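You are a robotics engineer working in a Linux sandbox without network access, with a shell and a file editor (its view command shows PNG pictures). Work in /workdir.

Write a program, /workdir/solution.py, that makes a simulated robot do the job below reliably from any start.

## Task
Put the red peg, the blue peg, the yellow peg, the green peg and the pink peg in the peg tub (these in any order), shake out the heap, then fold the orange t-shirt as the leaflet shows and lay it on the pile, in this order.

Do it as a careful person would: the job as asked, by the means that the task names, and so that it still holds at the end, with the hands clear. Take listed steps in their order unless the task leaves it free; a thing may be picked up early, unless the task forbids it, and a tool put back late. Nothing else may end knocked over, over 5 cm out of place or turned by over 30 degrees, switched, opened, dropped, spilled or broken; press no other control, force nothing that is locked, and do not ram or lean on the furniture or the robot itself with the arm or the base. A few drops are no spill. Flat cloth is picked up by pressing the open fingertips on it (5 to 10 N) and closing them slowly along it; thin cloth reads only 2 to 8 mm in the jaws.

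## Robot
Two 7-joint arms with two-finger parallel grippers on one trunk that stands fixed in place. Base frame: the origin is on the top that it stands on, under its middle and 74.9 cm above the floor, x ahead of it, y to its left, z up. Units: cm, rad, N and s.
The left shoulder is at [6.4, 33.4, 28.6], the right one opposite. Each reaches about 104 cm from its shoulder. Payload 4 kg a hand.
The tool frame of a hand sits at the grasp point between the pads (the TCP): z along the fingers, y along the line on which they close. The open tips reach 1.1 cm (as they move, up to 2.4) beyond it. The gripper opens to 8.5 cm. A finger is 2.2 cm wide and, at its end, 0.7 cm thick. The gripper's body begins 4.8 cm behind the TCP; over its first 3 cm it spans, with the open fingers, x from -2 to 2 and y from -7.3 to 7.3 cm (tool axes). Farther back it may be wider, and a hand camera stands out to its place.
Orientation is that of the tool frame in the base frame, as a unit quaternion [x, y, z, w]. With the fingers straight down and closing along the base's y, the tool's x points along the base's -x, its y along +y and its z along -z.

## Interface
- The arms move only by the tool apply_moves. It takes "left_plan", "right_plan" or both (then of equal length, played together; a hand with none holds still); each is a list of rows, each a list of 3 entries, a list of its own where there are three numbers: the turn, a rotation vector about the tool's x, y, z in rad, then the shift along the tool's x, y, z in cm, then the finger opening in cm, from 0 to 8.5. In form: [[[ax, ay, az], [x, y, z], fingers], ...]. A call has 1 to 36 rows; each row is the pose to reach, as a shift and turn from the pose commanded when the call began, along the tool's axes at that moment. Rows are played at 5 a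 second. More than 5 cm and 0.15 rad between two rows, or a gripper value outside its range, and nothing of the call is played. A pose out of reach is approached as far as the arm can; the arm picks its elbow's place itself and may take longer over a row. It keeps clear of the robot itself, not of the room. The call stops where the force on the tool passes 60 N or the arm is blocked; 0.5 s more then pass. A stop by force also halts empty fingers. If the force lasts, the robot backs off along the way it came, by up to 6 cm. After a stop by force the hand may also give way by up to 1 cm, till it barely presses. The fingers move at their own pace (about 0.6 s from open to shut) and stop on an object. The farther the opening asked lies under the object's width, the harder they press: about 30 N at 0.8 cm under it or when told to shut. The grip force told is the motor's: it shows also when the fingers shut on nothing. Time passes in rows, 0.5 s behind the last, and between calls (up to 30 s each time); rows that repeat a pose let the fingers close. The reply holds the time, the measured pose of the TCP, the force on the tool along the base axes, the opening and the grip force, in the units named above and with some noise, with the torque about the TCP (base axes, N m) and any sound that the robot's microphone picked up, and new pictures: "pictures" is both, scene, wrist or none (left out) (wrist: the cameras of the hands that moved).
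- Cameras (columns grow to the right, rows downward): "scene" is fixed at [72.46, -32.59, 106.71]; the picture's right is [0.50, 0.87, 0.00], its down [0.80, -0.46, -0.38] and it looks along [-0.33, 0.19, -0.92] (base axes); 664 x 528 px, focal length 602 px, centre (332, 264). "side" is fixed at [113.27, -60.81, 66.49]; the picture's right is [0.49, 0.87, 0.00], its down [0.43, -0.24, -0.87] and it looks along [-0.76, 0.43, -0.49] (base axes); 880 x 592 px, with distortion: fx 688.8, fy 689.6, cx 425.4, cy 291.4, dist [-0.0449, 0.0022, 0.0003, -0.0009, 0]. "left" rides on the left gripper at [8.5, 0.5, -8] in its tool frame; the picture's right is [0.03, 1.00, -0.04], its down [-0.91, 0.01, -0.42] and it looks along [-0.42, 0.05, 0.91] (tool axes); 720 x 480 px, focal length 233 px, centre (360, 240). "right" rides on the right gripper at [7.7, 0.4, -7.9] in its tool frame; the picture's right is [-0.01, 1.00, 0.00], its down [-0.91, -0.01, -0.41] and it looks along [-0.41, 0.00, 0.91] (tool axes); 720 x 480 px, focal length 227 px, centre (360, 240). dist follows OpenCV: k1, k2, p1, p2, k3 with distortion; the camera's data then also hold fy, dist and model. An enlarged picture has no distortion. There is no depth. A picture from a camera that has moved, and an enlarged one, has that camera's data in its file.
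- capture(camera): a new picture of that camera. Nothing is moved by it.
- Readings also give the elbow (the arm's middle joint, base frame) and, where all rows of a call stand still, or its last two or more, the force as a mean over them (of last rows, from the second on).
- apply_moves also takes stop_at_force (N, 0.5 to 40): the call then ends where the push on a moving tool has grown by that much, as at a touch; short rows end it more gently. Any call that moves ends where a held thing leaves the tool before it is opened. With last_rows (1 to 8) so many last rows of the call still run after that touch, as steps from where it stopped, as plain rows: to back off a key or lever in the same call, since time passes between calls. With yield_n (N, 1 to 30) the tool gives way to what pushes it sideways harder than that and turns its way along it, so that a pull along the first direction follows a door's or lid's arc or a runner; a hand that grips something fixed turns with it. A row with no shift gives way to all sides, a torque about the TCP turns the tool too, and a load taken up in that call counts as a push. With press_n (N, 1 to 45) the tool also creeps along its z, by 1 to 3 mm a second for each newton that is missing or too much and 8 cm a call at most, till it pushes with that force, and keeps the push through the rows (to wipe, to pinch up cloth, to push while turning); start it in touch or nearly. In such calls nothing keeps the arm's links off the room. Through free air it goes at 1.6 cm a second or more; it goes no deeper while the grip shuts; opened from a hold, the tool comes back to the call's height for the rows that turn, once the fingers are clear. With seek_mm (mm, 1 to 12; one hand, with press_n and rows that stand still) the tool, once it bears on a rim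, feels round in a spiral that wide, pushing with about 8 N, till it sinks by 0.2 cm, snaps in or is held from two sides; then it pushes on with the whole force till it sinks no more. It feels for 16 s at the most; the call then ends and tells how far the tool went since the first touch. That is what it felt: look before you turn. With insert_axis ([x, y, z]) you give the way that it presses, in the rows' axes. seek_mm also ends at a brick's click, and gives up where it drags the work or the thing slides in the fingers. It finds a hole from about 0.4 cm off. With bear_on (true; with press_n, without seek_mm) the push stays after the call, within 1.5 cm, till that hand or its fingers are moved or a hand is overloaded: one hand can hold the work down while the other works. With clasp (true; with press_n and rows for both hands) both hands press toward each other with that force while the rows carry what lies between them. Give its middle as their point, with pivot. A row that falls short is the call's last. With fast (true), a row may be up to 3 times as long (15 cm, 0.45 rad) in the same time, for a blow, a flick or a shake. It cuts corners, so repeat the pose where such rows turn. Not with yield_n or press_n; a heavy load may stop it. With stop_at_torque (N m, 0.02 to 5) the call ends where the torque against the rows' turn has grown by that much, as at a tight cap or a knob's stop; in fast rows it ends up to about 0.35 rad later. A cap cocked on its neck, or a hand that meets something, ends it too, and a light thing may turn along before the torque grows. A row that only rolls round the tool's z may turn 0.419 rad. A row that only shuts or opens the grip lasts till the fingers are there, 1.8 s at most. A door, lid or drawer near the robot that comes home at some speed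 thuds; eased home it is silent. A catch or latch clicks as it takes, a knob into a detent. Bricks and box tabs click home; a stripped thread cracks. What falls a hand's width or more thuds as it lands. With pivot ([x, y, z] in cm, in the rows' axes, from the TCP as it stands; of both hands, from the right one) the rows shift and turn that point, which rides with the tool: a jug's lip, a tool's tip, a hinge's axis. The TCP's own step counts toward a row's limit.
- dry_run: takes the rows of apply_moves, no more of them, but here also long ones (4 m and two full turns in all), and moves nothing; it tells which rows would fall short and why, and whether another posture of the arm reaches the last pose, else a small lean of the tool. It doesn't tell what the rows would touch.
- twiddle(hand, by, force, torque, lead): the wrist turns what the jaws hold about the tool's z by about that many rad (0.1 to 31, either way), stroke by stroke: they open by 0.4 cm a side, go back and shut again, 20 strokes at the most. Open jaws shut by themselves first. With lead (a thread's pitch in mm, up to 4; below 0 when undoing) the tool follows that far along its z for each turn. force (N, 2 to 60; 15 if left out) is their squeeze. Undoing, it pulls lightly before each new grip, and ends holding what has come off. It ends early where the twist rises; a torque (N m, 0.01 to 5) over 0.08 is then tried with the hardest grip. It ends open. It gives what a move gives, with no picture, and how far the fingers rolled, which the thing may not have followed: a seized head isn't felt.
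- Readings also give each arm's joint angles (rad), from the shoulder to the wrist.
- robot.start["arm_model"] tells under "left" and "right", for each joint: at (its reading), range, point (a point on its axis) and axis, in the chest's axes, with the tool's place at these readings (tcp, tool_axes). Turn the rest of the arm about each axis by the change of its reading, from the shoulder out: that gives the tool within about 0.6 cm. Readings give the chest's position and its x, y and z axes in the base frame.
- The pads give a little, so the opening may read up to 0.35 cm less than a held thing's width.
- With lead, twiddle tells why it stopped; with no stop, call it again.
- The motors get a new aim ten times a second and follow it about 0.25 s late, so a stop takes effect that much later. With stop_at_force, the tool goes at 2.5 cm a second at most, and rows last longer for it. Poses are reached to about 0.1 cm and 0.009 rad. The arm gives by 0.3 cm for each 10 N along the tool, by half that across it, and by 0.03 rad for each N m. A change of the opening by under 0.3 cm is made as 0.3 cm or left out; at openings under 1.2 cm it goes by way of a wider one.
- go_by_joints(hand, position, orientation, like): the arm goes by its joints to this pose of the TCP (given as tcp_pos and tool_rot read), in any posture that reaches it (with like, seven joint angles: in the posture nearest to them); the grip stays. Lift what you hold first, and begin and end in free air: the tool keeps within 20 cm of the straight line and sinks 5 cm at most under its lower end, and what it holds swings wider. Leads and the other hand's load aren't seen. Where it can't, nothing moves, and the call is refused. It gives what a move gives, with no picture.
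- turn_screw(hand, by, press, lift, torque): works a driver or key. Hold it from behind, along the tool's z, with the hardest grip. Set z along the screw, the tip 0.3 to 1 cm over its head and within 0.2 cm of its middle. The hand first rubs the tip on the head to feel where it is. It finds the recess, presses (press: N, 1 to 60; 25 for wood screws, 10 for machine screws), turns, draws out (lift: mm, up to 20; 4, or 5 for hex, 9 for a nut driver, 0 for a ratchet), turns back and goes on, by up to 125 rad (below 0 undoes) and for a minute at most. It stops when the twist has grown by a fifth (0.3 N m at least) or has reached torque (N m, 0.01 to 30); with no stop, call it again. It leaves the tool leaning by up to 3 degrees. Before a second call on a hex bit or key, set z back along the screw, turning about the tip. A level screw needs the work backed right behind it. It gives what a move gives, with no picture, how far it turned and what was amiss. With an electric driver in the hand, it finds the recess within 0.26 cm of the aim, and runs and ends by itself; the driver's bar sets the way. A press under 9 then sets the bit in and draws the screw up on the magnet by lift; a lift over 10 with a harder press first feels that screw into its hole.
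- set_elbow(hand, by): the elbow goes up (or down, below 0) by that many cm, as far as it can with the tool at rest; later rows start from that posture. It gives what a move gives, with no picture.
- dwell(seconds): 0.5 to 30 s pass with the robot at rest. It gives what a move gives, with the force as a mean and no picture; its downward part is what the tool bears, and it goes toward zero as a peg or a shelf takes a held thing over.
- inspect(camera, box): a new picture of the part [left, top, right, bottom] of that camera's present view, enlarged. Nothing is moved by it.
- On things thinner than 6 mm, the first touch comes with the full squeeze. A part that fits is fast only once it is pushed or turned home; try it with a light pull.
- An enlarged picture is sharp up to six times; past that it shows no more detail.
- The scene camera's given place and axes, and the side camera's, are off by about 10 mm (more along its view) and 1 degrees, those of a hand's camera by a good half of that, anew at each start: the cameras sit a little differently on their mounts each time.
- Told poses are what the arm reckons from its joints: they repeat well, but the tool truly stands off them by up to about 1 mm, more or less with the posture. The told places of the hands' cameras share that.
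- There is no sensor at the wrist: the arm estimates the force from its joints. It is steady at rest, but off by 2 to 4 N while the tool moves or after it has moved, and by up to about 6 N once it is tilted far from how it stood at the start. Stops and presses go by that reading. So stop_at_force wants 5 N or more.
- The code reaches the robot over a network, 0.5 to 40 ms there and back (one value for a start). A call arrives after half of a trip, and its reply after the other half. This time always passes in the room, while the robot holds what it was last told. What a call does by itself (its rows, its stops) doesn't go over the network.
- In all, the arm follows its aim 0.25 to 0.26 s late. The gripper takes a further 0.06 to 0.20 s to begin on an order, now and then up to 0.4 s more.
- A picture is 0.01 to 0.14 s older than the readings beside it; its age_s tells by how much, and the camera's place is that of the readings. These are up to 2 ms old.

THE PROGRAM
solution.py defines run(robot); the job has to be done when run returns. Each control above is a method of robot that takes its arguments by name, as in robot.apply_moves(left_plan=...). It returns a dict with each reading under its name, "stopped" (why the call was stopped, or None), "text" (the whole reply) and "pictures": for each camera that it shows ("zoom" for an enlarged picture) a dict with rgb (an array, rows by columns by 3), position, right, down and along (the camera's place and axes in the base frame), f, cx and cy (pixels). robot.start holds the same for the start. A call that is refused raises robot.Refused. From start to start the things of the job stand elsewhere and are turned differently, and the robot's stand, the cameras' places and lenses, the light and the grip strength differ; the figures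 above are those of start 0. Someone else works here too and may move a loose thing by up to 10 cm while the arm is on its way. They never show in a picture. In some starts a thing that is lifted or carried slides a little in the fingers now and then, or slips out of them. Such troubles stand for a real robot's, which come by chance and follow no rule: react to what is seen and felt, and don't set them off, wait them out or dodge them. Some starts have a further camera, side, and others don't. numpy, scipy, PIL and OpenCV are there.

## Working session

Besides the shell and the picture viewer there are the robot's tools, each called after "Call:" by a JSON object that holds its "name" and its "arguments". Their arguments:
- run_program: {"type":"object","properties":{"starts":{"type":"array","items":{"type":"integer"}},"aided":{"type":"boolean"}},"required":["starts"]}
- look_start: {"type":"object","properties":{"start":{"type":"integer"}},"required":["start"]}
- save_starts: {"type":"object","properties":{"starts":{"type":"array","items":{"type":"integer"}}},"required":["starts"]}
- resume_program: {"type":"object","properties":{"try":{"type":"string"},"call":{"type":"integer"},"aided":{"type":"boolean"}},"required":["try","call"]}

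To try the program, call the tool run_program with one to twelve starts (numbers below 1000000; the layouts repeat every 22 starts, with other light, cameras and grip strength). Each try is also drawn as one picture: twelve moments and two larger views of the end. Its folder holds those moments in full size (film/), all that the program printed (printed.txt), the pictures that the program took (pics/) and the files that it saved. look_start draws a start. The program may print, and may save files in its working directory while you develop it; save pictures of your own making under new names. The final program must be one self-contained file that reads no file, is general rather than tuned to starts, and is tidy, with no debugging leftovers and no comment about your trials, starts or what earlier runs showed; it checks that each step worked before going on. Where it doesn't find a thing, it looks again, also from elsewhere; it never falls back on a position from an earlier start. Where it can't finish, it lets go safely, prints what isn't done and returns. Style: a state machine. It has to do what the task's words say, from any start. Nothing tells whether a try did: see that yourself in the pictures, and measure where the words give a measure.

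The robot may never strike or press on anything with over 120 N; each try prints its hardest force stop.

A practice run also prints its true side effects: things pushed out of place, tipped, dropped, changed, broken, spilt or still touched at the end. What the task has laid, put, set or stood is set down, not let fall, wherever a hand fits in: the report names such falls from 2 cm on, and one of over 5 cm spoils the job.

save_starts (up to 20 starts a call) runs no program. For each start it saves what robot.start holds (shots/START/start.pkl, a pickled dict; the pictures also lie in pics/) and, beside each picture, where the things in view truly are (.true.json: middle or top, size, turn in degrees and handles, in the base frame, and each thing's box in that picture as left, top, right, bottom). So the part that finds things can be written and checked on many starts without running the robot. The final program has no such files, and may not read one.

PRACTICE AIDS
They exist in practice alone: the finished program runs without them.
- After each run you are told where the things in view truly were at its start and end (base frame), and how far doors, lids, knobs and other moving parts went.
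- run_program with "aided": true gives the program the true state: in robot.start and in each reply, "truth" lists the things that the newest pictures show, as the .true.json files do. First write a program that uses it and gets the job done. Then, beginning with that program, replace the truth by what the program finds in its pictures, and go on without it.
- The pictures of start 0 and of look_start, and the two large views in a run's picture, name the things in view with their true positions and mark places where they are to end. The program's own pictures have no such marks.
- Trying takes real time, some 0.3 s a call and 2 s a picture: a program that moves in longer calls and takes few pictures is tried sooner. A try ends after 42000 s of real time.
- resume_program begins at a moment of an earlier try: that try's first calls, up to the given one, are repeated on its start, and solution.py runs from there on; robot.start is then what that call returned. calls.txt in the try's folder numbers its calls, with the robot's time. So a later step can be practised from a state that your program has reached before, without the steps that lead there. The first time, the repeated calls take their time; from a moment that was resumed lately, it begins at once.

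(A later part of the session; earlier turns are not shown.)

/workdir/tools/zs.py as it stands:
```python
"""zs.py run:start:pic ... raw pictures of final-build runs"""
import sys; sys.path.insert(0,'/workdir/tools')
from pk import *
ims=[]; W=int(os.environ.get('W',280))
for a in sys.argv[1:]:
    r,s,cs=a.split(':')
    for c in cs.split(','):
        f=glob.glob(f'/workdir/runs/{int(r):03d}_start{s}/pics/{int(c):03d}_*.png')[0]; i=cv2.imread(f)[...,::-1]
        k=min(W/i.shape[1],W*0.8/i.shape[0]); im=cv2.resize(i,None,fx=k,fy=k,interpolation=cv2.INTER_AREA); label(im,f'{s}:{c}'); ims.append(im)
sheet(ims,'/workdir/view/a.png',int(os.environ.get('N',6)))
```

Call:
{"name": "run_program", "arguments": {"starts": [192,193,194,195,196,197,198,199,200,201,202,203]}}

```text
start 192: the program ran to its end; ended at 195 s after 138 calls; force stops 0; side effects: none; picture: runs/052_start192/film.png
truly, at the start (base frame, cm): red peg middle [27.1, 70.4, -0.4], turned 165.0 degrees; peg tub inside top [41.1, 43.1, 0.3], turned -145.0 degrees; blue peg middle [34.7, 52.3, 0.5], turned -57.0 degrees; yellow peg middle [29.9, 49.7, 0.5], turned -54.0 degrees; green peg middle [32.0, 62.5, 0.5], turned -61.0 degrees; pink peg middle [26.3, 58.4, 0.5], turned -48.0 degrees; orange t-shirt middle [14.3, 14.5, 2.2], its own corners (two of the hem, then the upper outer ends) [[10.1, 21.3, -0.8], [14.3, 15.3, -0.8], [8.0, 5.5, -0.9], [18.5, 23.0, -0.9]], the middle of its top edge [16.3, 6.1, -0.5], 21% lying open; folding leaflet middle [33.6, -5.3, 12.3], turned -130.0 degrees; peg board middle [35.4, 51.3, -0.5], turned -145.0 degrees; peg tub middle [41.1, 43.1, 1.7], turned -145.0 degrees
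truly, at the end (base frame, cm): red peg middle [42.7, 44.5, 1.1], turned 127.0 degrees; peg tub inside top [41.1, 43.0, 0.3], turned -145.0 degrees; blue peg middle [37.8, 41.0, 0.9], turned -60.0 degrees; yellow peg middle [43.9, 45.4, 0.9], turned -52.0 degrees; green peg middle [39.5, 42.1, 0.9], turned -55.0 degrees; pink peg middle [40.9, 43.3, 0.9], turned -53.0 degrees; orange t-shirt middle [14.3, 14.5, 2.2], its own corners (two of the hem, then the upper outer ends) [[10.1, 21.3, -0.8], [14.3, 15.3, -0.8], [8.0, 5.5, -0.9], [18.5, 23.0, -0.9]], the middle of its top edge [16.3, 6.1, -0.5], 21% lying open; peg tub middle [41.1, 43.0, 1.7], turned -145.0 degrees; peg board middle [35.4, 51.3, -0.5], turned -145.0 degrees
study_pile: the arms can't get there
study_pile: the arms can't get there
study_pile: the arms can't get there
study_pile: the arms can't get there
study_pile: the arms can't get there
study_pile: the arms can't get there
Not done: shake out the heap; fold the t-shirt; lay it neatly on the pile

start 193: the program ran to its end; ended at 507 s after 257 calls; force stops 0; side effects: none; picture: runs/052_start193/film.png
truly, at the start (base frame, cm): red peg middle [17.6, -30.3, 0.5], turned 8.0 degrees; peg tub inside top [19.4, -16.7, 1.2], turned 86.0 degrees; blue peg middle [30.6, -17.4, 1.4], turned 174.0 degrees; yellow peg middle [31.5, -12.1, 1.4], turned 177.0 degrees; green peg middle [46.7, -25.5, 0.7], turned -118.0 degrees; pink peg middle [43.1, -13.9, 1.4], turned -83.0 degrees; orange t-shirt middle [14.9, 16.5, 3.1], its own corners (two of the hem, then the upper outer ends) [[22.7, 18.0, 0.1], [15.6, 16.2, 0.1], [8.7, 25.6, 0.0], [21.4, 9.6, 0.0]], the middle of its top edge [6.3, 17.6, 0.4], 21% lying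 open; peg board middle [29.4, -17.3, 0.4], turned 86.0 degrees; peg tub middle [19.4, -16.7, 2.6], turned 86.0 degrees
truly, at the end (base frame, cm): red peg middle [21.7, -11.9, 1.8], turned 1.0 degrees; peg tub inside top [20.9, -16.2, 1.2], turned 85.0 degrees; blue peg middle [21.1, -16.3, 1.8], turned 173.0 degrees; yellow peg middle [20.7, -19.9, 1.8], turned 176.0 degrees; green peg middle [21.2, -14.6, 2.0], turned -6.0 degrees; pink peg middle [21.1, -18.5, 2.0], turned -8.0 degrees; orange t-shirt middle [38.4, 45.2, 6.4], its own corners (two of the hem, then the upper outer ends) [[31.1, 41.6, 6.6], [30.1, 48.7, 6.7], [32.9, 50.3, 7.0], [36.8, 38.9, 6.2]], the middle of its top edge [27.6, 42.3, 5.2], 26% lying open; folded cream t-shirt middle [37.5, 45.5, 3.9], turned 101.0 degrees; folded blue t-shirt middle [37.3, 45.7, 1.8], turned 99.0 degrees; pile board middle [37.5, 46.0, 0.4], turned 100.0 degrees

start 194: the program ran to its end; ended at 488 s after 281 calls; force stops 0; side effects: none; picture: runs/052_start194/film.png
truly, at the start (base frame, cm): red peg middle [15.6, -35.0, -0.1], turned -84.0 degrees; peg tub inside top [24.6, -10.0, 0.6], turned 5.0 degrees; blue peg middle [25.7, -21.1, 0.8], turned 93.0 degrees; yellow peg middle [31.1, -21.2, 0.8], turned 96.0 degrees; green peg middle [12.2, -11.9, -0.1], turned -64.0 degrees; pink peg middle [29.8, -33.6, 0.8], turned -19.0 degrees; orange t-shirt middle [57.8, 0.1, 2.5], its own corners (two of the hem, then the upper outer ends) [[61.3, -7.1, -0.5], [57.8, -0.7, -0.5], [65.1, 8.4, -0.6], [52.8, -7.9, -0.6]], the middle of its top edge [56.7, 8.7, -0.2], 21% lying open; folding leaflet middle [49.3, 25.9, 12.6], turned 0.0 degrees; peg board middle [25.5,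 -20.0, -0.2], turned 5.0 degrees; folded cream t-shirt middle [82.7, -10.8, 3.3], turned 25.0 degrees; peg tub middle [24.6, -10.0, 2.0], turned 5.0 degrees; folded blue t-shirt middle [83.3, -10.6, 1.2], turned 23.0 degrees; pile board middle [83.2, -10.7, -0.2], turned 24.0 degrees
truly, at the end (base frame, cm): red peg middle [27.1, -11.2, 1.4], turned -91.0 degrees; peg tub inside top [24.6, -10.0, 0.6], turned 5.0 degrees; blue peg middle [21.3, -10.3, 1.2], turned 96.0 degrees; yellow peg middle [24.4, -10.0, 1.2], turned 96.0 degrees; green peg middle [28.5, -10.2, 1.2], turned -89.0 degrees; pink peg middle [22.9, -10.5, 1.2], turned -84.0 degrees; orange t-shirt middle [82.1, -10.9, 5.7], its own corners (two of the hem, then the upper outer ends) [[74.8, -6.2, 4.8], [84.0, -2.8, 5.2], [84.7, -0.8, 4.5], [79.9, -8.8, 6.3]], the middle of its top edge [75.9, -0.4, 3.8], 29% lying open; folding leaflet middle [49.3, 25.9, 12.6], turned 0.0 degrees
stow_peg: what was held left the fingers

start 195: the program ran to its end; ended at 874 s after 442 calls; force stops 0; side effects: none; picture: runs/052_start195/film.png
truly, at the start (base frame, cm): red peg middle [27.7, -31.4, -0.1], turned 29.0 degrees; peg tub inside top [19.2, -18.0, 0.6], turned 89.0 degrees; blue peg middle [30.4, -18.3, 0.8], turned 177.0 degrees; yellow peg middle [31.1, -12.9, 0.8], turned 180.0 degrees; green peg middle [43.2, -26.8, 0.8], turned -85.0 degrees; pink peg middle [40.3, -15.1, 0.8], turned -174.0 degrees; orange t-shirt middle [13.1, 16.2, 2.5], its own corners (two of the hem, then the upper outer ends) [[20.8, 18.4, -0.5], [13.9, 16.0, -0.5], [6.1, 24.7, -0.6], [20.2, 9.9, -0.6]], the middle of its top edge [4.5, 16.5, -0.2], 20% lying open; peg board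 middle [29.2, -18.2, -0.2], turned 89.0 degrees
truly, at the end (base frame, cm): red peg middle [19.4, -18.3, 1.2], turned -1.0 degrees; peg tub inside top [19.3, -17.6, 0.6], turned 87.0 degrees; blue peg middle [19.4, -14.4, 1.2], turned 179.0 degrees; yellow peg middle [19.2, -21.2, 1.2], turned 179.0 degrees; green peg middle [19.1, -19.5, 2.4], turned 176.0 degrees; pink peg middle [19.4, -16.5, 1.4], turned -178.0 degrees; orange t-shirt middle [31.0, 47.2, 6.0], its own corners (two of the hem, then the upper outer ends) [[26.1, 40.6, 5.9], [24.2, 51.7, 4.5], [24.8, 53.4, 6.0], [28.0, 42.4, 6.3]], the middle of its top edge [19.7, 44.5, 4.5], 28% lying open; folded cream t-shirt middle [30.5, 46.7, 3.3], turned 102.0 degrees; folded blue t-shirt middle [30.3, 46.9, 1.2], turned 100.0 degrees; pile board middle [30.6, 47.2, -0.2], turned 101.0 degrees

start 196: the program ran to its end; ended at 542 s after 274 calls; force stops 0; side effects: none; picture: runs/052_start196/film.png
truly, at the start (base frame, cm): red peg middle [23.6, -16.3, 0.7], turned 177.0 degrees; peg tub inside top [12.8, -9.6, 0.5], turned 83.0 degrees; blue peg middle [24.0, -10.9, 0.7], turned 171.0 degrees; yellow peg middle [25.2, -5.6, 0.7], turned 174.0 degrees; green peg middle [35.2, -25.9, -0.2], turned -60.0 degrees; pink peg middle [36.7, -9.6, 0.7], turned 91.0 degrees; orange t-shirt middle [30.9, 19.6, 2.1], its own corners (two of the hem, then the upper outer ends) [[38.4, 20.2, 0.0], [34.6, 20.8, -0.6], [28.4, 30.7, -0.7], [37.5, 17.4, -0.7]], the middle of its top edge [24.6, 22.5, -0.7], 19% lying open; peg board middle [22.8, -10.7, -0.3], turned 83.0 degrees; peg tub middle [12.8, -9.6, 1.9], turned 83.0 degrees
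truly, at the end (base frame, cm): red peg middle [13.3, -5.5, 1.1], turned 168.0 degrees; peg tub inside top [12.4, -9.2, 0.5], turned 82.0 degrees; blue peg middle [11.8, -12.8, 1.1], turned 172.0 degrees; yellow peg middle [12.5, -9.1, 1.1], turned 170.0 degrees; green peg middle [12.5, -6.8, 1.3], turned -9.0 degrees; pink peg middle [11.6, -10.8, 1.1], turned 171.0 degrees; orange t-shirt middle [29.5, 53.8, 5.9], its own corners (two of the hem, then the upper outer ends) [[22.5, 51.3, 6.0], [19.3, 56.1, 4.7], [28.7, 57.5, 5.4], [26.9, 49.2, 5.7]], the middle of its top edge [18.2, 53.8, 4.4], 25% lying open; folded cream t-shirt middle [27.8, 53.0, 3.2], turned 95.0 degrees; folded blue t-shirt middle [27.6, 53.2, 1.1], turned 92.0 degrees; pile board middle [27.8, 53.5, -0.3], turned 93.0 degrees

start 197: the program ran to its end; ended at 477 s after 274 calls; force stops 0; side effects: none; picture: runs/052_start197/film.png
truly, at the start (base frame, cm): red peg middle [53.8, -44.3, 1.1], turned 178.0 degrees; peg tub inside top [42.9, -37.7, 0.9], turned 84.0 degrees; blue peg middle [54.1, -38.9, 1.1], turned 172.0 degrees; yellow peg middle [51.3, -52.3, 0.2], turned 130.0 degrees; green peg middle [69.0, -36.5, 1.1], turned 72.0 degrees; pink peg middle [64.8, -53.6, 0.2], turned 45.0 degrees; orange t-shirt middle [37.7, -8.3, 2.8], its own corners (two of the hem, then the upper outer ends) [[45.6, -8.1, -0.2], [38.3, -8.7, -0.2], [33.1, 1.7, -0.3], [42.9, -16.2, -0.3]], the middle of its top edge [29.4, -5.8, 0.2], 21% lying open; peg tub middle [42.9, -37.7, 2.3], turned 84.0 degrees; peg board middle [52.9, -38.7, 0.1], turned 84.0 degrees; folding leaflet middle [16.3, 0.2, 12.9], turned 83.0 degrees
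truly, at the end (base frame, cm): red peg middle [43.2, -33.9, 1.5], turned 171.0 degrees; peg tub inside top [42.9, -37.7, 0.9], turned 84.0 degrees; blue peg middle [42.5, -41.1, 1.5], turned 173.0 degrees; yellow peg middle [42.5, -37.7, 1.5], turned -4.0 degrees; green peg middle [42.9, -39.5, 1.5], turned -9.0 degrees; pink peg middle [43.1, -35.4, 1.7], turned -3.0 degrees; orange t-shirt middle [59.0, 30.6, 6.1], its own corners (two of the hem, then the upper outer ends) [[51.3, 25.9, 5.5], [53.5, 34.4, 6.0], [53.9, 37.4, 6.1], [56.5, 22.5, 6.1]], the middle of its top edge [47.7, 30.0, 4.9], 27% lying open; peg tub middle [42.9, -37.7, 2.3], turned 84.0 degrees; peg board middle [52.9, -38.7, 0.1], turned 84.0 degrees; folded cream t-shirt middle [57.3, 30.2, 3.7], turned 91.0 degrees; folded blue t-shirt middle [57.1, 30.6, 1.5], turned 88.0 degrees; pile board middle [57.4, 30.7, 0.1], turned 90.0 degrees

start 198: the program ran to its end; ended at 445 s after 243 calls; force stops 0; side effects: none; picture: runs/052_start198/film.png
truly, at the start (base frame, cm): red peg middle [23.7, -23.7, 0.6], turned 100.0 degrees; peg tub inside top [27.8, -11.7, 0.4], turned 6.0 degrees; blue peg middle [15.6, -24.2, -0.3], turned -77.0 degrees; yellow peg middle [34.5, -22.8, 0.6], turned 97.0 degrees; green peg middle [16.5, -35.7, -0.3], turned 150.0 degrees; pink peg middle [33.1, -36.8, 0.6], turned 125.0 degrees; orange t-shirt middle [62.1, -2.2, 2.3], its own corners (two of the hem, then the upper outer ends) [[66.6, -8.8, -0.7], [62.1, -3.0, -0.7], [68.0, 7.1, -0.8], [58.3, -10.8, -0.8]], the middle of its top edge [59.8, 6.2, -0.4], 21% lying open; peg tub middle [27.8, -11.7, 1.8], turned 6.0 degrees; folding leaflet middle [51.6, 24.7,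 12.4], turned 7.0 degrees; peg board middle [28.9, -21.6, -0.4], turned 6.0 degrees
truly, at the end (base frame, cm): red peg middle [24.3, -12.2, 1.0], turned 96.0 degrees; peg tub inside top [27.8, -11.7, 0.4], turned 6.0 degrees; blue peg middle [27.9, -11.7, 1.0], turned -80.0 degrees; yellow peg middle [31.0, -11.1, 1.0], turned 98.0 degrees; green peg middle [29.4, -11.7, 2.2], turned 99.0 degrees; pink peg middle [26.4, -12.1, 1.2], turned 94.0 degrees; orange t-shirt middle [95.7, -12.8, 5.6], its own corners (two of the hem, then the upper outer ends) [[86.0, -7.2, 6.3], [97.1, -4.6, 6.3], [99.0, -6.4, 5.3], [88.0, -11.8, 5.9]], the middle of its top edge [90.2, -3.7, 4.4], 27% lying open; folding leaflet middle [51.6, 24.7, 12.4], turned 7.0 degrees

start 199: the program ran to its end; ended at 1080 s after 536 calls; force stops 0; side effects: none; picture: runs/052_start199/film.png
truly, at the start (base frame, cm): red peg middle [28.8, -25.5, 0.5], turned -38.0 degrees; peg tub inside top [17.0, -11.9, 1.2], turned 92.0 degrees; blue peg middle [28.2, -11.6, 1.4], turned 180.0 degrees; yellow peg middle [28.6, -6.1, 1.4], turned -177.0 degrees; green peg middle [41.6, -24.9, 0.5], turned -125.0 degrees; pink peg middle [41.7, -8.0, 1.4], turned -109.0 degrees; orange t-shirt middle [5.4, 15.9, 3.1], its own corners (two of the hem, then the upper outer ends) [[13.3, 16.8, 0.0], [6.1, 15.6, 0.0], [0.0, 25.5, 0.0], [11.3, 8.5, 0.0]], the middle of its top edge [-3.0, 17.7, 0.4], 20% lying open; peg board middle [27.0, -11.6, 0.4], turned 92.0 degrees; peg tub middle [17.0, -11.9, 2.6], turned 92.0 degrees
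truly, at the end (base frame, cm): red peg middle [17.0, -11.6, 1.8], turned 1.0 degrees; peg tub inside top [17.1, -11.8, 1.2], turned 91.0 degrees; blue peg middle [16.8, -7.6, 1.8], turned -180.0 degrees; yellow peg middle [17.1, -15.1, 1.8], turned -177.0 degrees; green peg middle [17.1, -13.2, 1.8], turned 179.0 degrees; pink peg middle [17.1, -9.9, 1.8], turned -179.0 degrees; orange t-shirt middle [28.4, 51.2, 6.4], its own corners (two of the hem, then the upper outer ends) [[20.7, 47.1, 5.8], [19.5, 50.8, 6.9], [21.2, 48.6, 7.3], [27.0, 44.8, 6.7]], the middle of its top edge [18.0, 47.8, 5.1], 27% lying open; folded cream t-shirt middle [26.7, 50.6, 3.9], turned 101.0 degrees; folded blue t-shirt middle [26.5, 51.1, 1.8], turned 98.0 degrees; pile board middle [26.0, 51.2, 0.4], turned 101.0 degrees
check_packet: a move was stopped: stopped in row 8 (left hand): the arm was blocked; the commanded pose is now the measured one

start 200: the program ran to its end; ended at 491 s after 281 calls; force stops 0; side effects: none; picture: runs/052_start200/film.png
truly, at the start (base frame, cm): red peg middle [21.2, -16.1, 1.2], turned 96.0 degrees; peg tub inside top [26.3, -4.5, 1.0], turned 2.0 degrees; blue peg middle [26.6, -15.7, 1.2], turned 90.0 degrees; yellow peg middle [12.3, -22.4, 0.3], turned -63.0 degrees; green peg middle [23.3, -25.8, 1.2], turned 86.0 degrees; pink peg middle [29.2, -30.4, 1.2], turned -139.0 degrees; orange t-shirt middle [53.8, 4.0, 2.9], its own corners (two of the hem, then the upper outer ends) [[56.1, -3.6, -0.2], [53.6, 3.3, -0.2], [62.3, 11.1, -0.2], [47.6, -3.1, -0.2]], the middle of its top edge [54.1, 12.7, 0.2], 21% lying open; peg board middle [26.5, -14.5, 0.2], turned 2.0 degrees; folding leaflet middle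 [42.3, 27.5, 13.0], turned 6.0 degrees; peg tub middle [26.3, -4.5, 2.4], turned 2.0 degrees
truly, at the end (base frame, cm): red peg middle [29.5, -4.5, 1.6], turned 91.0 degrees; peg tub inside top [26.3, -4.5, 1.0], turned 2.0 degrees; blue peg middle [22.6, -4.6, 1.6], turned 92.0 degrees; yellow peg middle [24.4, -4.8, 1.6], turned -89.0 degrees; green peg middle [26.2, -4.5, 1.6], turned 91.0 degrees; pink peg middle [27.8, -4.3, 1.6], turned -88.0 degrees; orange t-shirt middle [84.1, -13.9, 6.0], its own corners (two of the hem, then the upper outer ends) [[81.0, -5.0, 5.2], [90.4, -7.7, 5.3], [93.0, -12.4, 6.4], [78.3, -9.4, 5.9]], the middle of its top edge [89.2, -2.1, 4.8], 29% lying open; folding leaflet middle [42.3, 27.5, 13.0], turned 6.0 degrees

start 201: the program ran to its end; ended at 890 s after 506 calls; force stops 0; side effects: none; picture: runs/052_start201/film.png
truly, at the start (base frame, cm): red peg middle [23.1, -24.8, 0.9], turned 99.0 degrees; peg tub inside top [27.5, -12.9, 0.7], turned 5.0 degrees; blue peg middle [15.6, -30.9, 0.0], turned 156.0 degrees; yellow peg middle [33.9, -24.1, 0.9], turned 96.0 degrees; green peg middle [25.8, -34.3, 0.9], turned 89.0 degrees; pink peg middle [18.1, -38.7, 0.2], turned 62.0 degrees; orange t-shirt middle [59.0, -1.0, 2.6], its own corners (two of the hem, then the upper outer ends) [[59.5, -8.9, -0.4], [58.6, -1.7, -0.4], [68.8, 4.0, -0.5], [51.3, -6.5, -0.5]], the middle of its top edge [61.2, 7.4, -0.1], 21% lying open; peg tub middle [27.5, -12.9, 2.1], turned 5.0 degrees; peg board middle [28.4, -22.8, -0.1], turned 5.0 degrees; folding leaflet middle [59.0, 23.3, 12.7], turned 0.0 degrees
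truly, at the end (base frame, cm): red peg middle [23.8, -13.0, 1.3], turned 98.0 degrees; peg tub inside top [27.3, -12.9, 0.7], turned 5.0 degrees; blue peg middle [27.4, -13.3, 1.3], turned 93.0 degrees; yellow peg middle [31.2, -12.6, 1.3], turned 97.0 degrees; green peg middle [25.7, -13.1, 1.3], turned 97.0 degrees; pink peg middle [28.8, -12.8, 1.5], turned 91.0 degrees; orange t-shirt middle [93.3, -13.4, 6.1], its own corners (two of the hem, then the upper outer ends) [[87.3, -11.5, 4.7], [95.0, -9.2, 4.6], [98.7, -7.3, 5.6], [85.5, -11.3, 4.9]], the middle of its top edge [86.1, -3.5, 4.6], 30% lying open; folding leaflet middle [59.0, 23.3, 12.7], turned 0.0 degrees

start 202: the program ran to its end; ended at 523 s after 279 calls; force stops 0; side effects: none; picture: runs/052_start202/film.png
truly, at the start (base frame, cm): red peg middle [17.7, -20.1, 1.2], turned 91.0 degrees; peg tub inside top [23.7, -8.9, 1.0], turned -3.0 degrees; blue peg middle [23.1, -20.1, 1.2], turned 85.0 degrees; yellow peg middle [28.5, -21.0, 1.2], turned 88.0 degrees; green peg middle [10.7, -18.5, 0.3], turned 103.0 degrees; pink peg middle [27.5, -34.4, 1.2], turned -128.0 degrees; orange t-shirt middle [63.2, -1.9, 2.9], its own corners (two of the hem, then the upper outer ends) [[63.6, -9.9, -0.2], [62.9, -2.6, -0.2], [73.1, 2.9, -0.2], [55.5, -7.4, -0.2]], the middle of its top edge [65.6, 6.4, 0.2], 21% lying open; peg tub middle [23.7, -8.9, 2.4], turned -3.0 degrees; folding leaflet middle [65.9, 23.3, 12.9], turned 3.0 degrees
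truly, at the end (base frame, cm): red peg middle [18.8, 4.2, 1.1], turned 112.0 degrees; peg tub inside top [23.2, 2.8, 0.5], turned 1.0 degrees; blue peg middle [20.8, 4.3, 1.0], turned 97.0 degrees; yellow peg middle [29.0, 1.6, 1.2], turned 95.0 degrees; green peg middle [22.6, 1.8, 1.2], turned 92.0 degrees; pink peg middle [26.1, 1.5, 1.4], turned -59.0 degrees; orange t-shirt middle [91.5, -25.3, 6.2], its own corners (two of the hem, then the upper outer ends) [[92.1, -17.3, 5.6], [100.1, -18.9, 5.6], [96.3, -27.3, 7.1], [88.8, -19.9, 6.8]], the middle of its top edge [96.4, -15.0, 4.9], 27% lying open; folding leaflet middle [65.9, 23.3, 12.9], turned 3.0 degrees

start 203: the program ran to its end; ended at 769 s after 408 calls; force stops 0; side effects: none; picture: runs/052_start203/film.png
truly, at the start (base frame, cm): red peg middle [22.6, -22.3, 1.4], turned 101.0 degrees; peg tub inside top [26.7, -10.3, 1.2], turned 7.0 degrees; blue peg middle [15.4, -22.2, 0.5], turned 114.0 degrees; yellow peg middle [33.4, -21.4, 1.4], turned 98.0 degrees; green peg middle [20.4, -36.3, 1.2], turned -26.0 degrees; pink peg middle [32.4, -30.8, 1.4], turned 104.0 degrees; orange t-shirt middle [56.9, 0.5, 3.0], its own corners (two of the hem, then the upper outer ends) [[58.6, -7.3, 0.0], [56.6, -0.3, 0.0], [65.8, 6.9, 0.0], [50.1, -6.2, 0.0]], the middle of its top edge [57.7, 9.1, 0.4], 21% lying open; folding leaflet middle [61.1, 25.6, 13.1], turned 1.0 degrees; peg tub middle [26.7, -10.3, 2.6], turned 7.0 degrees; peg board middle [27.8, -20.2, 0.3], turned 7.0 degrees
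truly, at the end (base frame, cm): red peg middle [22.9, -10.9, 1.8], turned 94.0 degrees; peg tub inside top [26.7, -10.3, 1.2], turned 7.0 degrees; blue peg middle [27.0, -10.6, 1.8], turned 97.0 degrees; yellow peg middle [30.3, -10.1, 1.8], turned 94.0 degrees; green peg middle [28.8, -9.4, 1.9], turned 96.0 degrees; pink peg middle [25.5, -10.8, 1.9], turned 98.0 degrees; orange t-shirt middle [91.1, -10.0, 6.4], its own corners (two of the hem, then the upper outer ends) [[88.5, 0.3, 6.6], [97.4, -3.9, 5.4], [98.2, -7.2, 6.8], [87.8, -5.3, 6.7]], the middle of its top edge [91.9, 0.5, 5.4], 26% lying open; folding leaflet middle [61.1, 25.6, 13.1], turned 1.0 degrees
fold_hem: a move fell short
```

```bash
cd /workdir && python3 tools/ends.py 52 193 194 195 196 197 198 199 200 201 202 203; cat tools/ends.py | head -40
```

```text
/workdir/view/a.png (640, 1680, 3)
"""ends.py RUN: last zoom of each start, seen from above, with the measured size"""
import sys,json,math; sys.path.insert(0,'/workdir/tools')
from pk import *
run=int(sys.argv[1]); ims=[]; K=int(os.environ.get('K',1))
def pic(f):
    p=json.load(open(f[:-4]+'.json')); p['rgb']=cv2.imread(f)[...,::-1].copy(); return S.View(p,'left')
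for d in sorted(glob.glob(f'/workdir/runs/{run:03d}_start*'),key=lambda d:int(d.split('start')[1])):
    s=d.split('start')[1]
    if sys.argv[2:] and s not in sys.argv[2:]: continue
    for f in sorted(glob.glob(d+'/pics/*_zoom.png'))[-K:]:
        v=pic(f); z=5.8
        h,w=v.rgb.shape[:2]; ray=np.r_[(np.array([w/2,h/2])-v.centre)/v.focal,1]@v.axes
        c=(v.position+ray*(z-v.position[2])/ray[2])[:2]
        def top(fr,size,cell):
            g=S.Grid(fr,size,cell); return g,cv2.remap(v.rgb,v.pixels(S.xyz(g.xy,z)),None,cv2.INTER_LINEAR)
        g,im=top(S.Frame(c,0.),(44,44),0.1); t=np.log(cv2.GaussianBlur(im.astype(np.float32),(0,0),1)+4); red=t[...,0]-t[...,1]
        m=g.blobs(S.ndimage.binary_fill_holes(g.opened(red>0.62*np.percentile(red,90),0.3)),50)
        if not m: continue
        m=m[0]; fr,size=g.rectangle(m)
        sun=m&(red<0.5*np.percentile(red,90))
        if sun.any() and fr.local(g.xy[sun].mean(0))[0]<0: fr.angle+=math.pi
        g,im=top(fr,(32,28),0.1)
        px=lambda p: tuple(int(round(c)) for c in g.index(p)[::-1])
        cv2.polylines(im,[np.array([px(p) for p in fr.corners((22,18))])],True,(0,0,255),1)
        label(im,f"{s}:{os.path.basename(f)[:3]} box {size[0]:.1f}x{size[1]:.1f}"); ims.append(im)
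sheet(ims,'/workdir/view/a.png',int(os.environ.get('N',6)))
```

View /workdir/view/a.png

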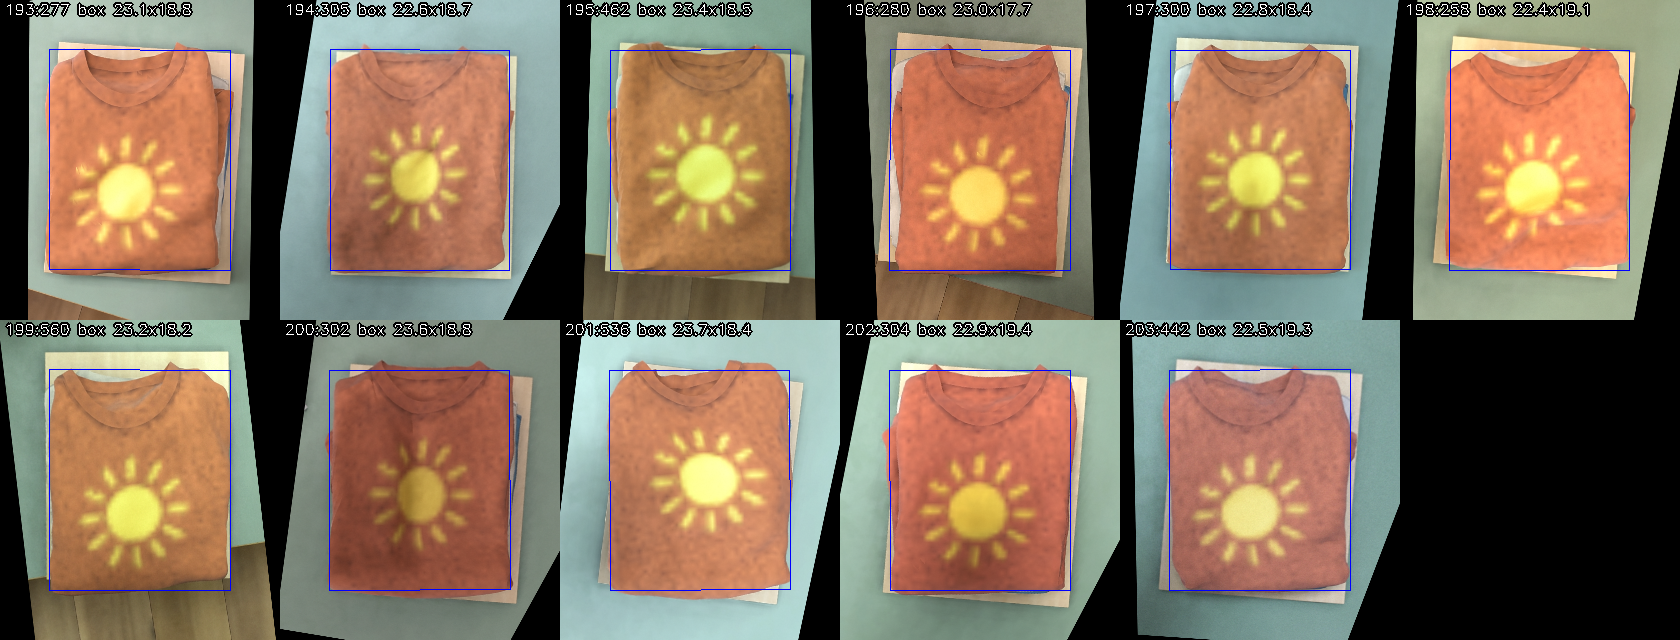

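View /workdir/runs/052_start202/film.png

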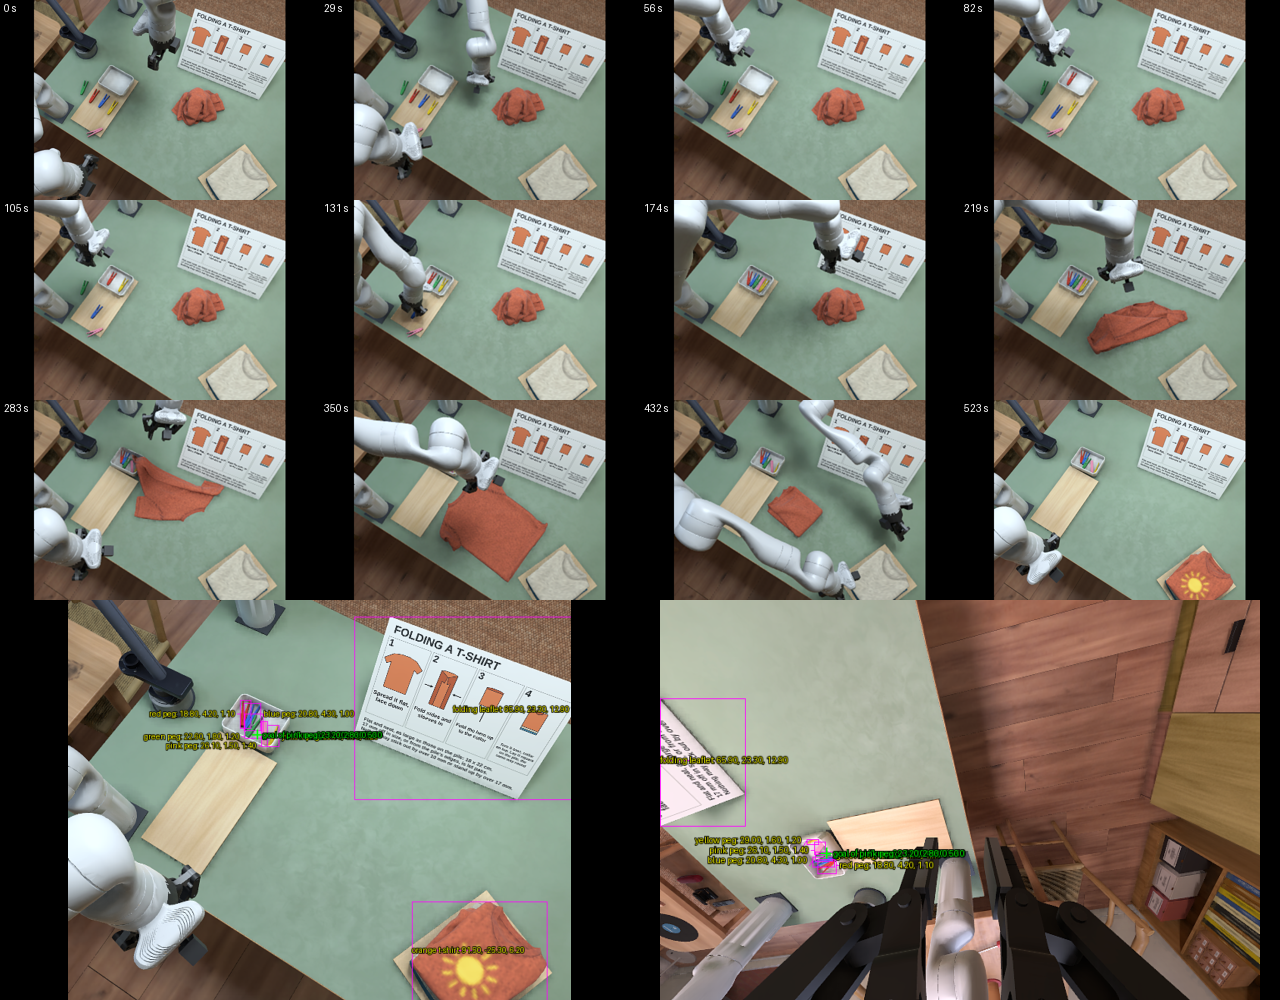

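```bash
cd /workdir && ls runs/052_start202/pics | grep png | tr '\n' ' '; cat tools/calls.py; head -c 600 runs/052_start202/calls.txt
```

```text
000_left.png 000_right.png 000_scene.png 000_side.png 006_left.png 007_right.png 009_left.png 010_right.png 013_left.png 014_right.png 024_right.png 026_left.png 034_right.png 036_left.png 046_left.png 054_right.png 056_left.png 065_left.png 074_right.png 078_right.png 086_right.png 093_right.png 095_right.png 104_right.png 111_right.png 113_right.png 121_right.png 128_right.png 131_right.png 134_right.png 135_zoom.png 148_right.png 149_zoom.png 162_right.png 163_zoom.png 177_right.png 178_zoom.png 192_right.png 194_right.png 197_left.png 198_zoom.png 214_right.png 216_right.png 217_zoom.png 230_right.png 233_right.png 235_left.png 236_zoom.png 247_right.png 248_zoom.png 259_right.png 260_zoom.png 270_right.png 271_zoom.png 273_right.png 286_right.png 288_right.png 289_zoom.png 303_right.png 304_zoom.png 306_right.png 320_right.png import sys,re
run,s=sys.argv[1:3]; a,b=map(int,sys.argv[3:5])
L=open(f'/workdir/runs/{int(run):03d}_start{s}/calls.txt').read().split('\n')
print(' | '.join(l.replace('apply_moves','m').replace(' s ',' ') for l in L[a-1:b]))
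1 1.2 s apply_moves
2 9.8 s go_by_joints
3 16.5 s go_by_joints
4 16.5 s capture
5 16.6 s capture
6 19.1 s apply_moves
7 19.1 s capture
8 19.2 s capture
9 22.4 s apply_moves
10 22.4 s capture
11 22.5 s capture
12 26.9 s apply_moves
13 29.2 s set_elbow
14 31.6 s set_elbow
15 34.9 s apply_moves
16 35.8 s apply_moves
17 40.5 s apply_moves
18 40.6 s capture
19 45.3 s apply_moves
20 45.3 s capture
21 47.2 s apply_moves
22 48.8 s apply_moves
23 50.1 s apply_moves
24 51.7 s apply_moves
25 56.0 s apply_moves
26 56.0 s capture
27 60.9 s apply_moves
28 60.9 s capture
29 62.1 s apply_moves
30 64.4 s apply
```

```bash
cd /workdir && W=560 N=3 python3 tools/zs.py 52:202:148,149,162,163,177,178; python3 tools/calls.py 52 202 112 175; cat dev/src/60_spread.py
```

```text
/workdir/view/a.png (746, 1680, 3)
112 178.7 m | 113 179.9 m | 114 182.7 m | 115 183.7 dwell | 116 189.2 m | 117 193.9 m | 118 195.2 m | 119 196.1 m | 120 198.1 m | 121 198.2 capture | 122 198.2 inspect | 123 201.1 m | 124 202.4 m | 125 203.6 m | 126 206.6 m | 127 207.7 dwell | 128 209.8 m | 129 214.6 m | 130 215.8 m | 131 216.9 m | 132 219.1 m | 133 219.2 capture | 134 219.2 inspect | 135 223.8 m | 136 225.2 m | 137 226.5 m | 138 229.3 m | 139 230.3 dwell | 140 233.0 m | 141 235.2 m | 142 239.1 m | 143 240.3 m | 144 241.1 m | 145 242.0 m | 146 245.1 m | 147 245.2 capture | 148 245.2 inspect | 149 250.5 m | 150 251.9 m | 151 253.2 m | 152 257.3 m | 153 258.3 dwell | 154 261.5 m | 155 267.1 m | 156 269.4 m | 157 270.7 m | 158 272.4 m | 159 277.0 m | 160 277.0 capture | 161 279.4 m | 162 279.4 capture | 163 283.1 m | 164 283.1 capture | 165 283.2 inspect | 166 287.2 m | 167 288.9 set_elbow | 168 290.3 m | 169 291.9 m | 170 295.9 m | 171 296.9 dwell | 172 299.1 m | 173 301.4 m | 174 306.0 m | 175 307.2 m
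    # ---- shaking out and spreading

    def study_pile(self):
        """See just where the pile stands and which way its collars point."""
        room = self.room
        self.fallback = self.study_pile
        if not self.again("study pile", 3):
            return self.survey
        doubts = self.visits["study pile"] - 1
        self.views.append(self.look(room.pile.corners((34, 30)), 32.0 + 8 * doubts, doubts > 0))
        self.eyes.calibrate(self.views)
        aimed, found = room.pile, find_pile(self.views[-1], room, room.pile)
        room.pile = found or aimed
        room.update()
        return self.make_room if found and norm(found.origin - aimed.origin) < 7 else self.study_pile

    def make_room(self):
        """Slide the peg board aside if the shirt can't well be folded where it stands."""
        room, board = self.room, self.board
        self.fallback = self.make_room
        if board.home:
            self.see_board()
        self.layout = Layout(room, self.pile)
        if self.layout.cost > CRAMPED and self.again("make room", 2):
            least, best = self.layout.cost - 5, None
            with room.as_if(**board.things(None)):
                wanted = [bench.world(RIM[::4]) for _, bench in Layout(room, self.pile).benches.values()]
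            stands, sliding = board.stands([room.heap + 9 * along(a) for a in range(6)])
            sliding += 5 * np.abs(stands.angle - room.board.angle) + 0.2 * over(8.0, stands.gap(PEG_BOARD, wanted)) ** 2
            for _, stand in stands.few(sliding, 3):
                with room.as_if(**board.things(stand)):
                    cost = Layout(room, self.pile).cost + board.plan(stand)[0]
                if cost < least:
                    least, best = cost, stand
            if best:
                board.slide(best)
                return self.make_room
        self.laid = Frame(room.heap, 0.0).corners((34, 34))
        self.fallback = self.shake_out
        return self.shake_out

    def see_board(self):
        self.room.tub = find_tub(self.see_tray(self.board, find_board), self.room) or self.room.tub
        self.room.update()

    def see_shirt(self, height=0.5):
        """Look at where the shirt was left, and from elsewhere if it is not all in view."""
        room, points = self.room, self.laid
        for attempt in range(4):
            view = self.look(points, 46.0, attempt > 1)
            shirt = Shirt(view, room, Grid(Frame(points.mean(0), 0.0), (110, 110), 0.5), height)
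            if not shirt.found:
                points = Frame(self.layout.middle + 20 * along(2.1 * attempt), 0.0).corners((50, 50))
                continue
            frame, size = shirt.grid.rectangle(shirt.mask)
            rim = shirt.grid.depth(shirt.mask)
            self.laid = points = cv2.convexHull((shirt.outline + 3 * unit(shirt.outline - shirt.centre)).astype(np.float32))[::2, 0]
            around = shirt.tones[(rim < -0.9) & (rim > -2), 2]
            if 4 * np.isnan(around).mean() + np.mean(around < -1.3) < 0.03 or attempt > 1:
                for picture in (self.eyes.enlarge(view, xyz(frame.corners(size + 4), room.table)), view):
                    self.shirt = Shirt(picture, room, Grid(Frame(frame.origin, 0.0), (72, 72), 0.125), height)
                    if self.shirt.found and self.shirt.area > 0.92 * shirt.area:
                        return self.shirt
        raise Trouble("the t-shirt is not to be seen")

    def trail(self, spot, shakes):
        """Lift the shirt by one spot, shake it and draw it out on the table; returns where the spot ends."""
        arms, cloth, table = self.arms, self.cloth, self.room.table
        spot, outline = cloth.level_spot(spot), np.array([(-2, 4), (48, 8), (48, -8), (-2, -4)])
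        places = Places.roomy(self.room, outline)
        cost = places.crowding(self.room, outline)
        cost += np.minimum(pair_strain(places.at((0, 0)), places.at((46, 0))), pair_strain(places.at((46, 0)), places.at((0, 0))))
        cost += 0.05 * norm(places.at((23, 0))[:, :2] - self.layout.middle)
        (_, lane), hand = min(((places.best(cost + arms.cost({h: [cloth.over_spot(spot, 0.0)]}) + strain(h, places.at((0, 0)))
                                            + strain(h, places.at((40, 0), 52))), h) for h in HANDS), key=lambda c: c[0][0])
        top = xyz(lane.world((28, 0)), table + 57)
        lift = [Way(xyz(spot.at, table + 16)), Way((xyz(self.shirt.centre, table + 30) + top) / 2), Way(top)]
        lay = [Way(xyz(lane.world((ahead, 0)), table + height)) for ahead, height in LAY_BY_ONE_END]
        lay[-1].at[2] += self.room.surface(lane.origin) - table
        cloth.pinch({hand: spot}, {hand: lift}, 16.0)
        arms.go({hand: lift}, {hand: lay}, pace=BRISK)
        if shakes:
            cloth.shake([hand], -0.4 * along(azimuth(hand, top)), 10.0, shakes)
        arms.go({hand: lay})
        cloth.check_held([hand])
        self.laid = lane.world([(-4, 8), (52, 12), (52, -12), (-4, -8)])
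        cloth.let_go([hand], 5.5)
        return lane.origin

    def shake_out(self):
        """Hanging from any spot, the shirt's lowest point is an end of it; from that end, the opposite one."""
        if not self.again("shake out", 11):
            return self.give_up
        shirt, self.widest, self.visits["lay_by_hem"] = self.see_shirt(), 0.0, 0
        frame, follows = shirt.match()
        angles = frame.angle + np.radians((-135, 135) if follows[RIM_HEM].sum() > 15 else range(0, 360, 30))
        rim = [shirt.spot(shirt.outermost(along(a)), 2.0) for a in angles]
        held = self.trail(min(rim, key=lambda spot: min(strain(h, xyz(spot.at, 0.0)) for h in HANDS)
                              + 0.5 * over(10.0, self.room.grid.at(self.room.clear, spot.at))
                              - 0.1 * norm(spot.at - shirt.centre)), 3)
        shirt = self.see_shirt()
        held = self.trail(shirt.spot(shirt.farthest(held)), 1)
        shirt = self.see_shirt()
        tail = shirt.farthest(held)
        self.relay([self.cloth.level_spot(shirt.spot(end)) for end in (tail, shirt.farthest(tail))], DIAGONAL + 1,
                   LAY_BY_DIAGONAL, np.array([(-2, 25), (26, 10), (26, -10), (-2, -25)]),
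                   lambda places: 0.5 * places.one_hand((20, 0)))
        return self.judge

    def judge(self):
        """See how the shirt lies, and what brings it nearer to lying flat and face down where it can be folded."""
        self.fallback = self.judge
        shirt = self.see_shirt()
        frame, follows = shirt.match()
        self.frame, here = frame, Places(frame.origin, frame.angle)
        hem, top = follows[RIM_HEM].sum(), follows[RIM[:, 0] > 24].sum()
        hem_off = norm(frame.local(shirt.corners(frame, deg(135))) - [HEM, HEM * MIRROR]).max()
        collar_off = norm(shirt.collar(frame) - [NECK, NECK * MIRROR]).max()
        body, yoke = shirt.covers(frame, (2, 31), (-13, 14)), shirt.covers(frame, (31, 38), (-13, 14))
        slack = 0.25 * over(self.visits.get("lay", 0), 4)
        sleeves_lie = shirt.sleeves(frame) > 2.0 - slack
        hem_lies, top_lies = hem_off < 2.7 + slack and hem > 15, collar_off < 2.4 + slack and yoke > 0.96
        self.measures = dict(hem=hem, top=top, hem_off=hem_off, collar_off=collar_off, body=body, yoke=yoke, area=shirt.area, sun=shirt.grid.area(shirt.sun), fold=self.layout.folding(here)[0], move=self.layout.moving_on(here)[0])  # DEV
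        if hem_lies and top_lies and sleeves_lie and body > 0.97 and shirt.area > 1235 and not shirt.face_up:
            if self.layout.folding(here, BODY)[0] < self.layout.moving_on(here)[0] + 8 or not self.again("move the shirt", 2):
                return self.fold_sides
        if not self.again("lay", 20):
            return self.give_up
        if hem_lies and top < 10 and self.visits["lay_by_hem"]:
            return self.shake_out
        if shirt.area > self.widest + 60:
            self.widest, self.visits["lay_by_hem"], self.visits["lay_by_shoulders"] = shirt.area, 0, 0
        for possible, state in ((hem_lies, self.lay_by_hem), (top > 25 - 10 * hem_lies and yoke > 0.85, self.lay_by_shoulders),
                                (hem > 8 and follows.sum() > 24, self.lay_by_hem)):
            if possible and self.again(state.__name__, 1 if hem_lies and top_lies and not sleeves_lie else 2):
                self.visits["lay_by_hem" if state == self.lay_by_shoulders else "lay_by_shoulders"] = 0
                return state
        return self.shake_out

    def corner_spot(self, corner, edge, body):
        """A pinch at a corner, from which an edge runs one way and the body another."""
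        return self.cloth.level_spot(Spot(corner + 1.6 * edge + 1.1 * body, body, 3.6), corner + 9 * (edge + body))

    def lay_by_hem(self):
        shirt, frame = self.shirt, self.frame
        spots = [self.corner_spot(corner, -side * frame.left, frame.ahead)
                 if norm(frame.local(corner) - HEM * (1, side)) < 3 else self.cloth.level_spot(shirt.spot(corner))
                 for side, corner in zip((1, -1), shirt.corners(frame, deg(135)))]
        self.relay(spots, 31.0, LAY_BY_HEM, OUTLINE, self.layout.spreading, shirt.face_up)
        return self.judge

    def lay_by_shoulders(self):
        shirt, frame = self.shirt, self.frame
        spots = [self.corner_spot(shirt.nearest(frame.world(SHOULDER_TIP * (1, side))), -side * frame.left, -frame.ahead)
                 for side in (1, -1)]
        self.relay(spots, 31.0, LAY_BY_SHOULDERS, OUTLINE, self.layout.spreading, shirt.face_up)
        return self.judge

    def relay(self, spots, widest, path, outline, wish, flip=None):
        """Lift the shirt by two spots, draw them taut, shake it and lay it down again.

        It is laid where its outline has room and `wish` costs least, turned over or not if `flip` tells.
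        """
        arms, cloth, table, centre = self.arms, self.cloth, self.room.table, self.shirt.centre
        places = Places.roomy(self.room, outline)
        cost = places.crowding(self.room, outline) + wish(places)
        (first, highest), (last, _) = path[0], path[-1]
        half, choices = widest / 2 - 2, []
        low = list(itertools.product(np.linspace(last, 0.75 * last + 0.25 * first, 5), (half + 1, -half - 1)))
        free = np.minimum(self.room.clear, self.room.inland + 1)
        cost += 0.4 * np.max([over(3.5, self.room.grid.at(free, places.at(point))) for point in low], 0) ** 2
        for pair in (spots, spots[::-1]):
            grasp = dict(zip(HANDS, pair))
            picking = arms.cost({hand: [cloth.over_spot(spot, 0.0)] for hand, spot in grasp.items()})
            picking += pair_strain(xyz(pair[0].at, 0.0), xyz(pair[1].at, 0.0))
            lying = np.sign((first - last) * across(centre - pair[1].at) @ (pair[0].at - pair[1].at))
            for side in (1, -1) if flip is None else (-lying if flip else lying,):
                laying = sum(places.two_hands((ahead, half), side, height) for ahead, height in (path[0], path[-1]))
                for least, frame in places.few(cost + laying, 4):
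                    ends = {hand: [Way(xyz(frame.world((ahead, SIDE[hand] * side * half)), table + height))
                                   for ahead, height in (path[0], path[-1])] for hand in HANDS}
                    choices.append((least + picking + arms.cost(ends), frame, side, grasp))
        _, frame, side, grasp = min(choices, key=lambda choice: choice[0])
        left, right = grasp["left"].bite, grasp["right"].bite
        middle, angle, span = (left + right) / 2, float(angle_of(left - right)), float(norm(left - right))
        final = frame.angle + side * math.pi / 2
        top = xyz(frame.world((0.6 * first + 0.4 * last, 0)), table + highest + 5)
        lift = cloth.abreast((xyz(middle, table), angle, span), (xyz(0.6 * middle + 0.4 * centre, table + 15), angle, span),
                             (xyz((centre + top[:2]) / 2, table + highest - 6), angle, span), (top, final, span))
        cloth.pinch(grasp, lift)
        self.laid = frame.world(outline)
        arms.go(lift, pace=(7.0, 0.2))
        cloth.check_held(HANDS)
        span = cloth.stretch(widest)
        cloth.shake(HANDS, -0.7 * np.sign(frame.ahead[0] + 1e-6) * frame.ahead, 4.5, 2)
        floor, forward = self.room.surface(frame.world(low[:2])).max(), np.sign(last - first) * frame.ahead
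        floors = [max(floor, self.room.highest(frame.world(low), 2.5))] * (len(path) - 1) + [floor]
        lay = cloth.abreast(cloth.line(), *[(xyz(frame.world((ahead, 0)), max(table + height, floor + 0.8)), final, span)
                                            for (ahead, height), floor in zip(path, floors)])
        for path in lay.values():
            path.append(Way(path[-1].at + xyz(cloth.free_stroke(path[-1].at, forward, 5.0 * bool(flip)), 0.0)))
        cloth.lay(lay, 4.0)
```

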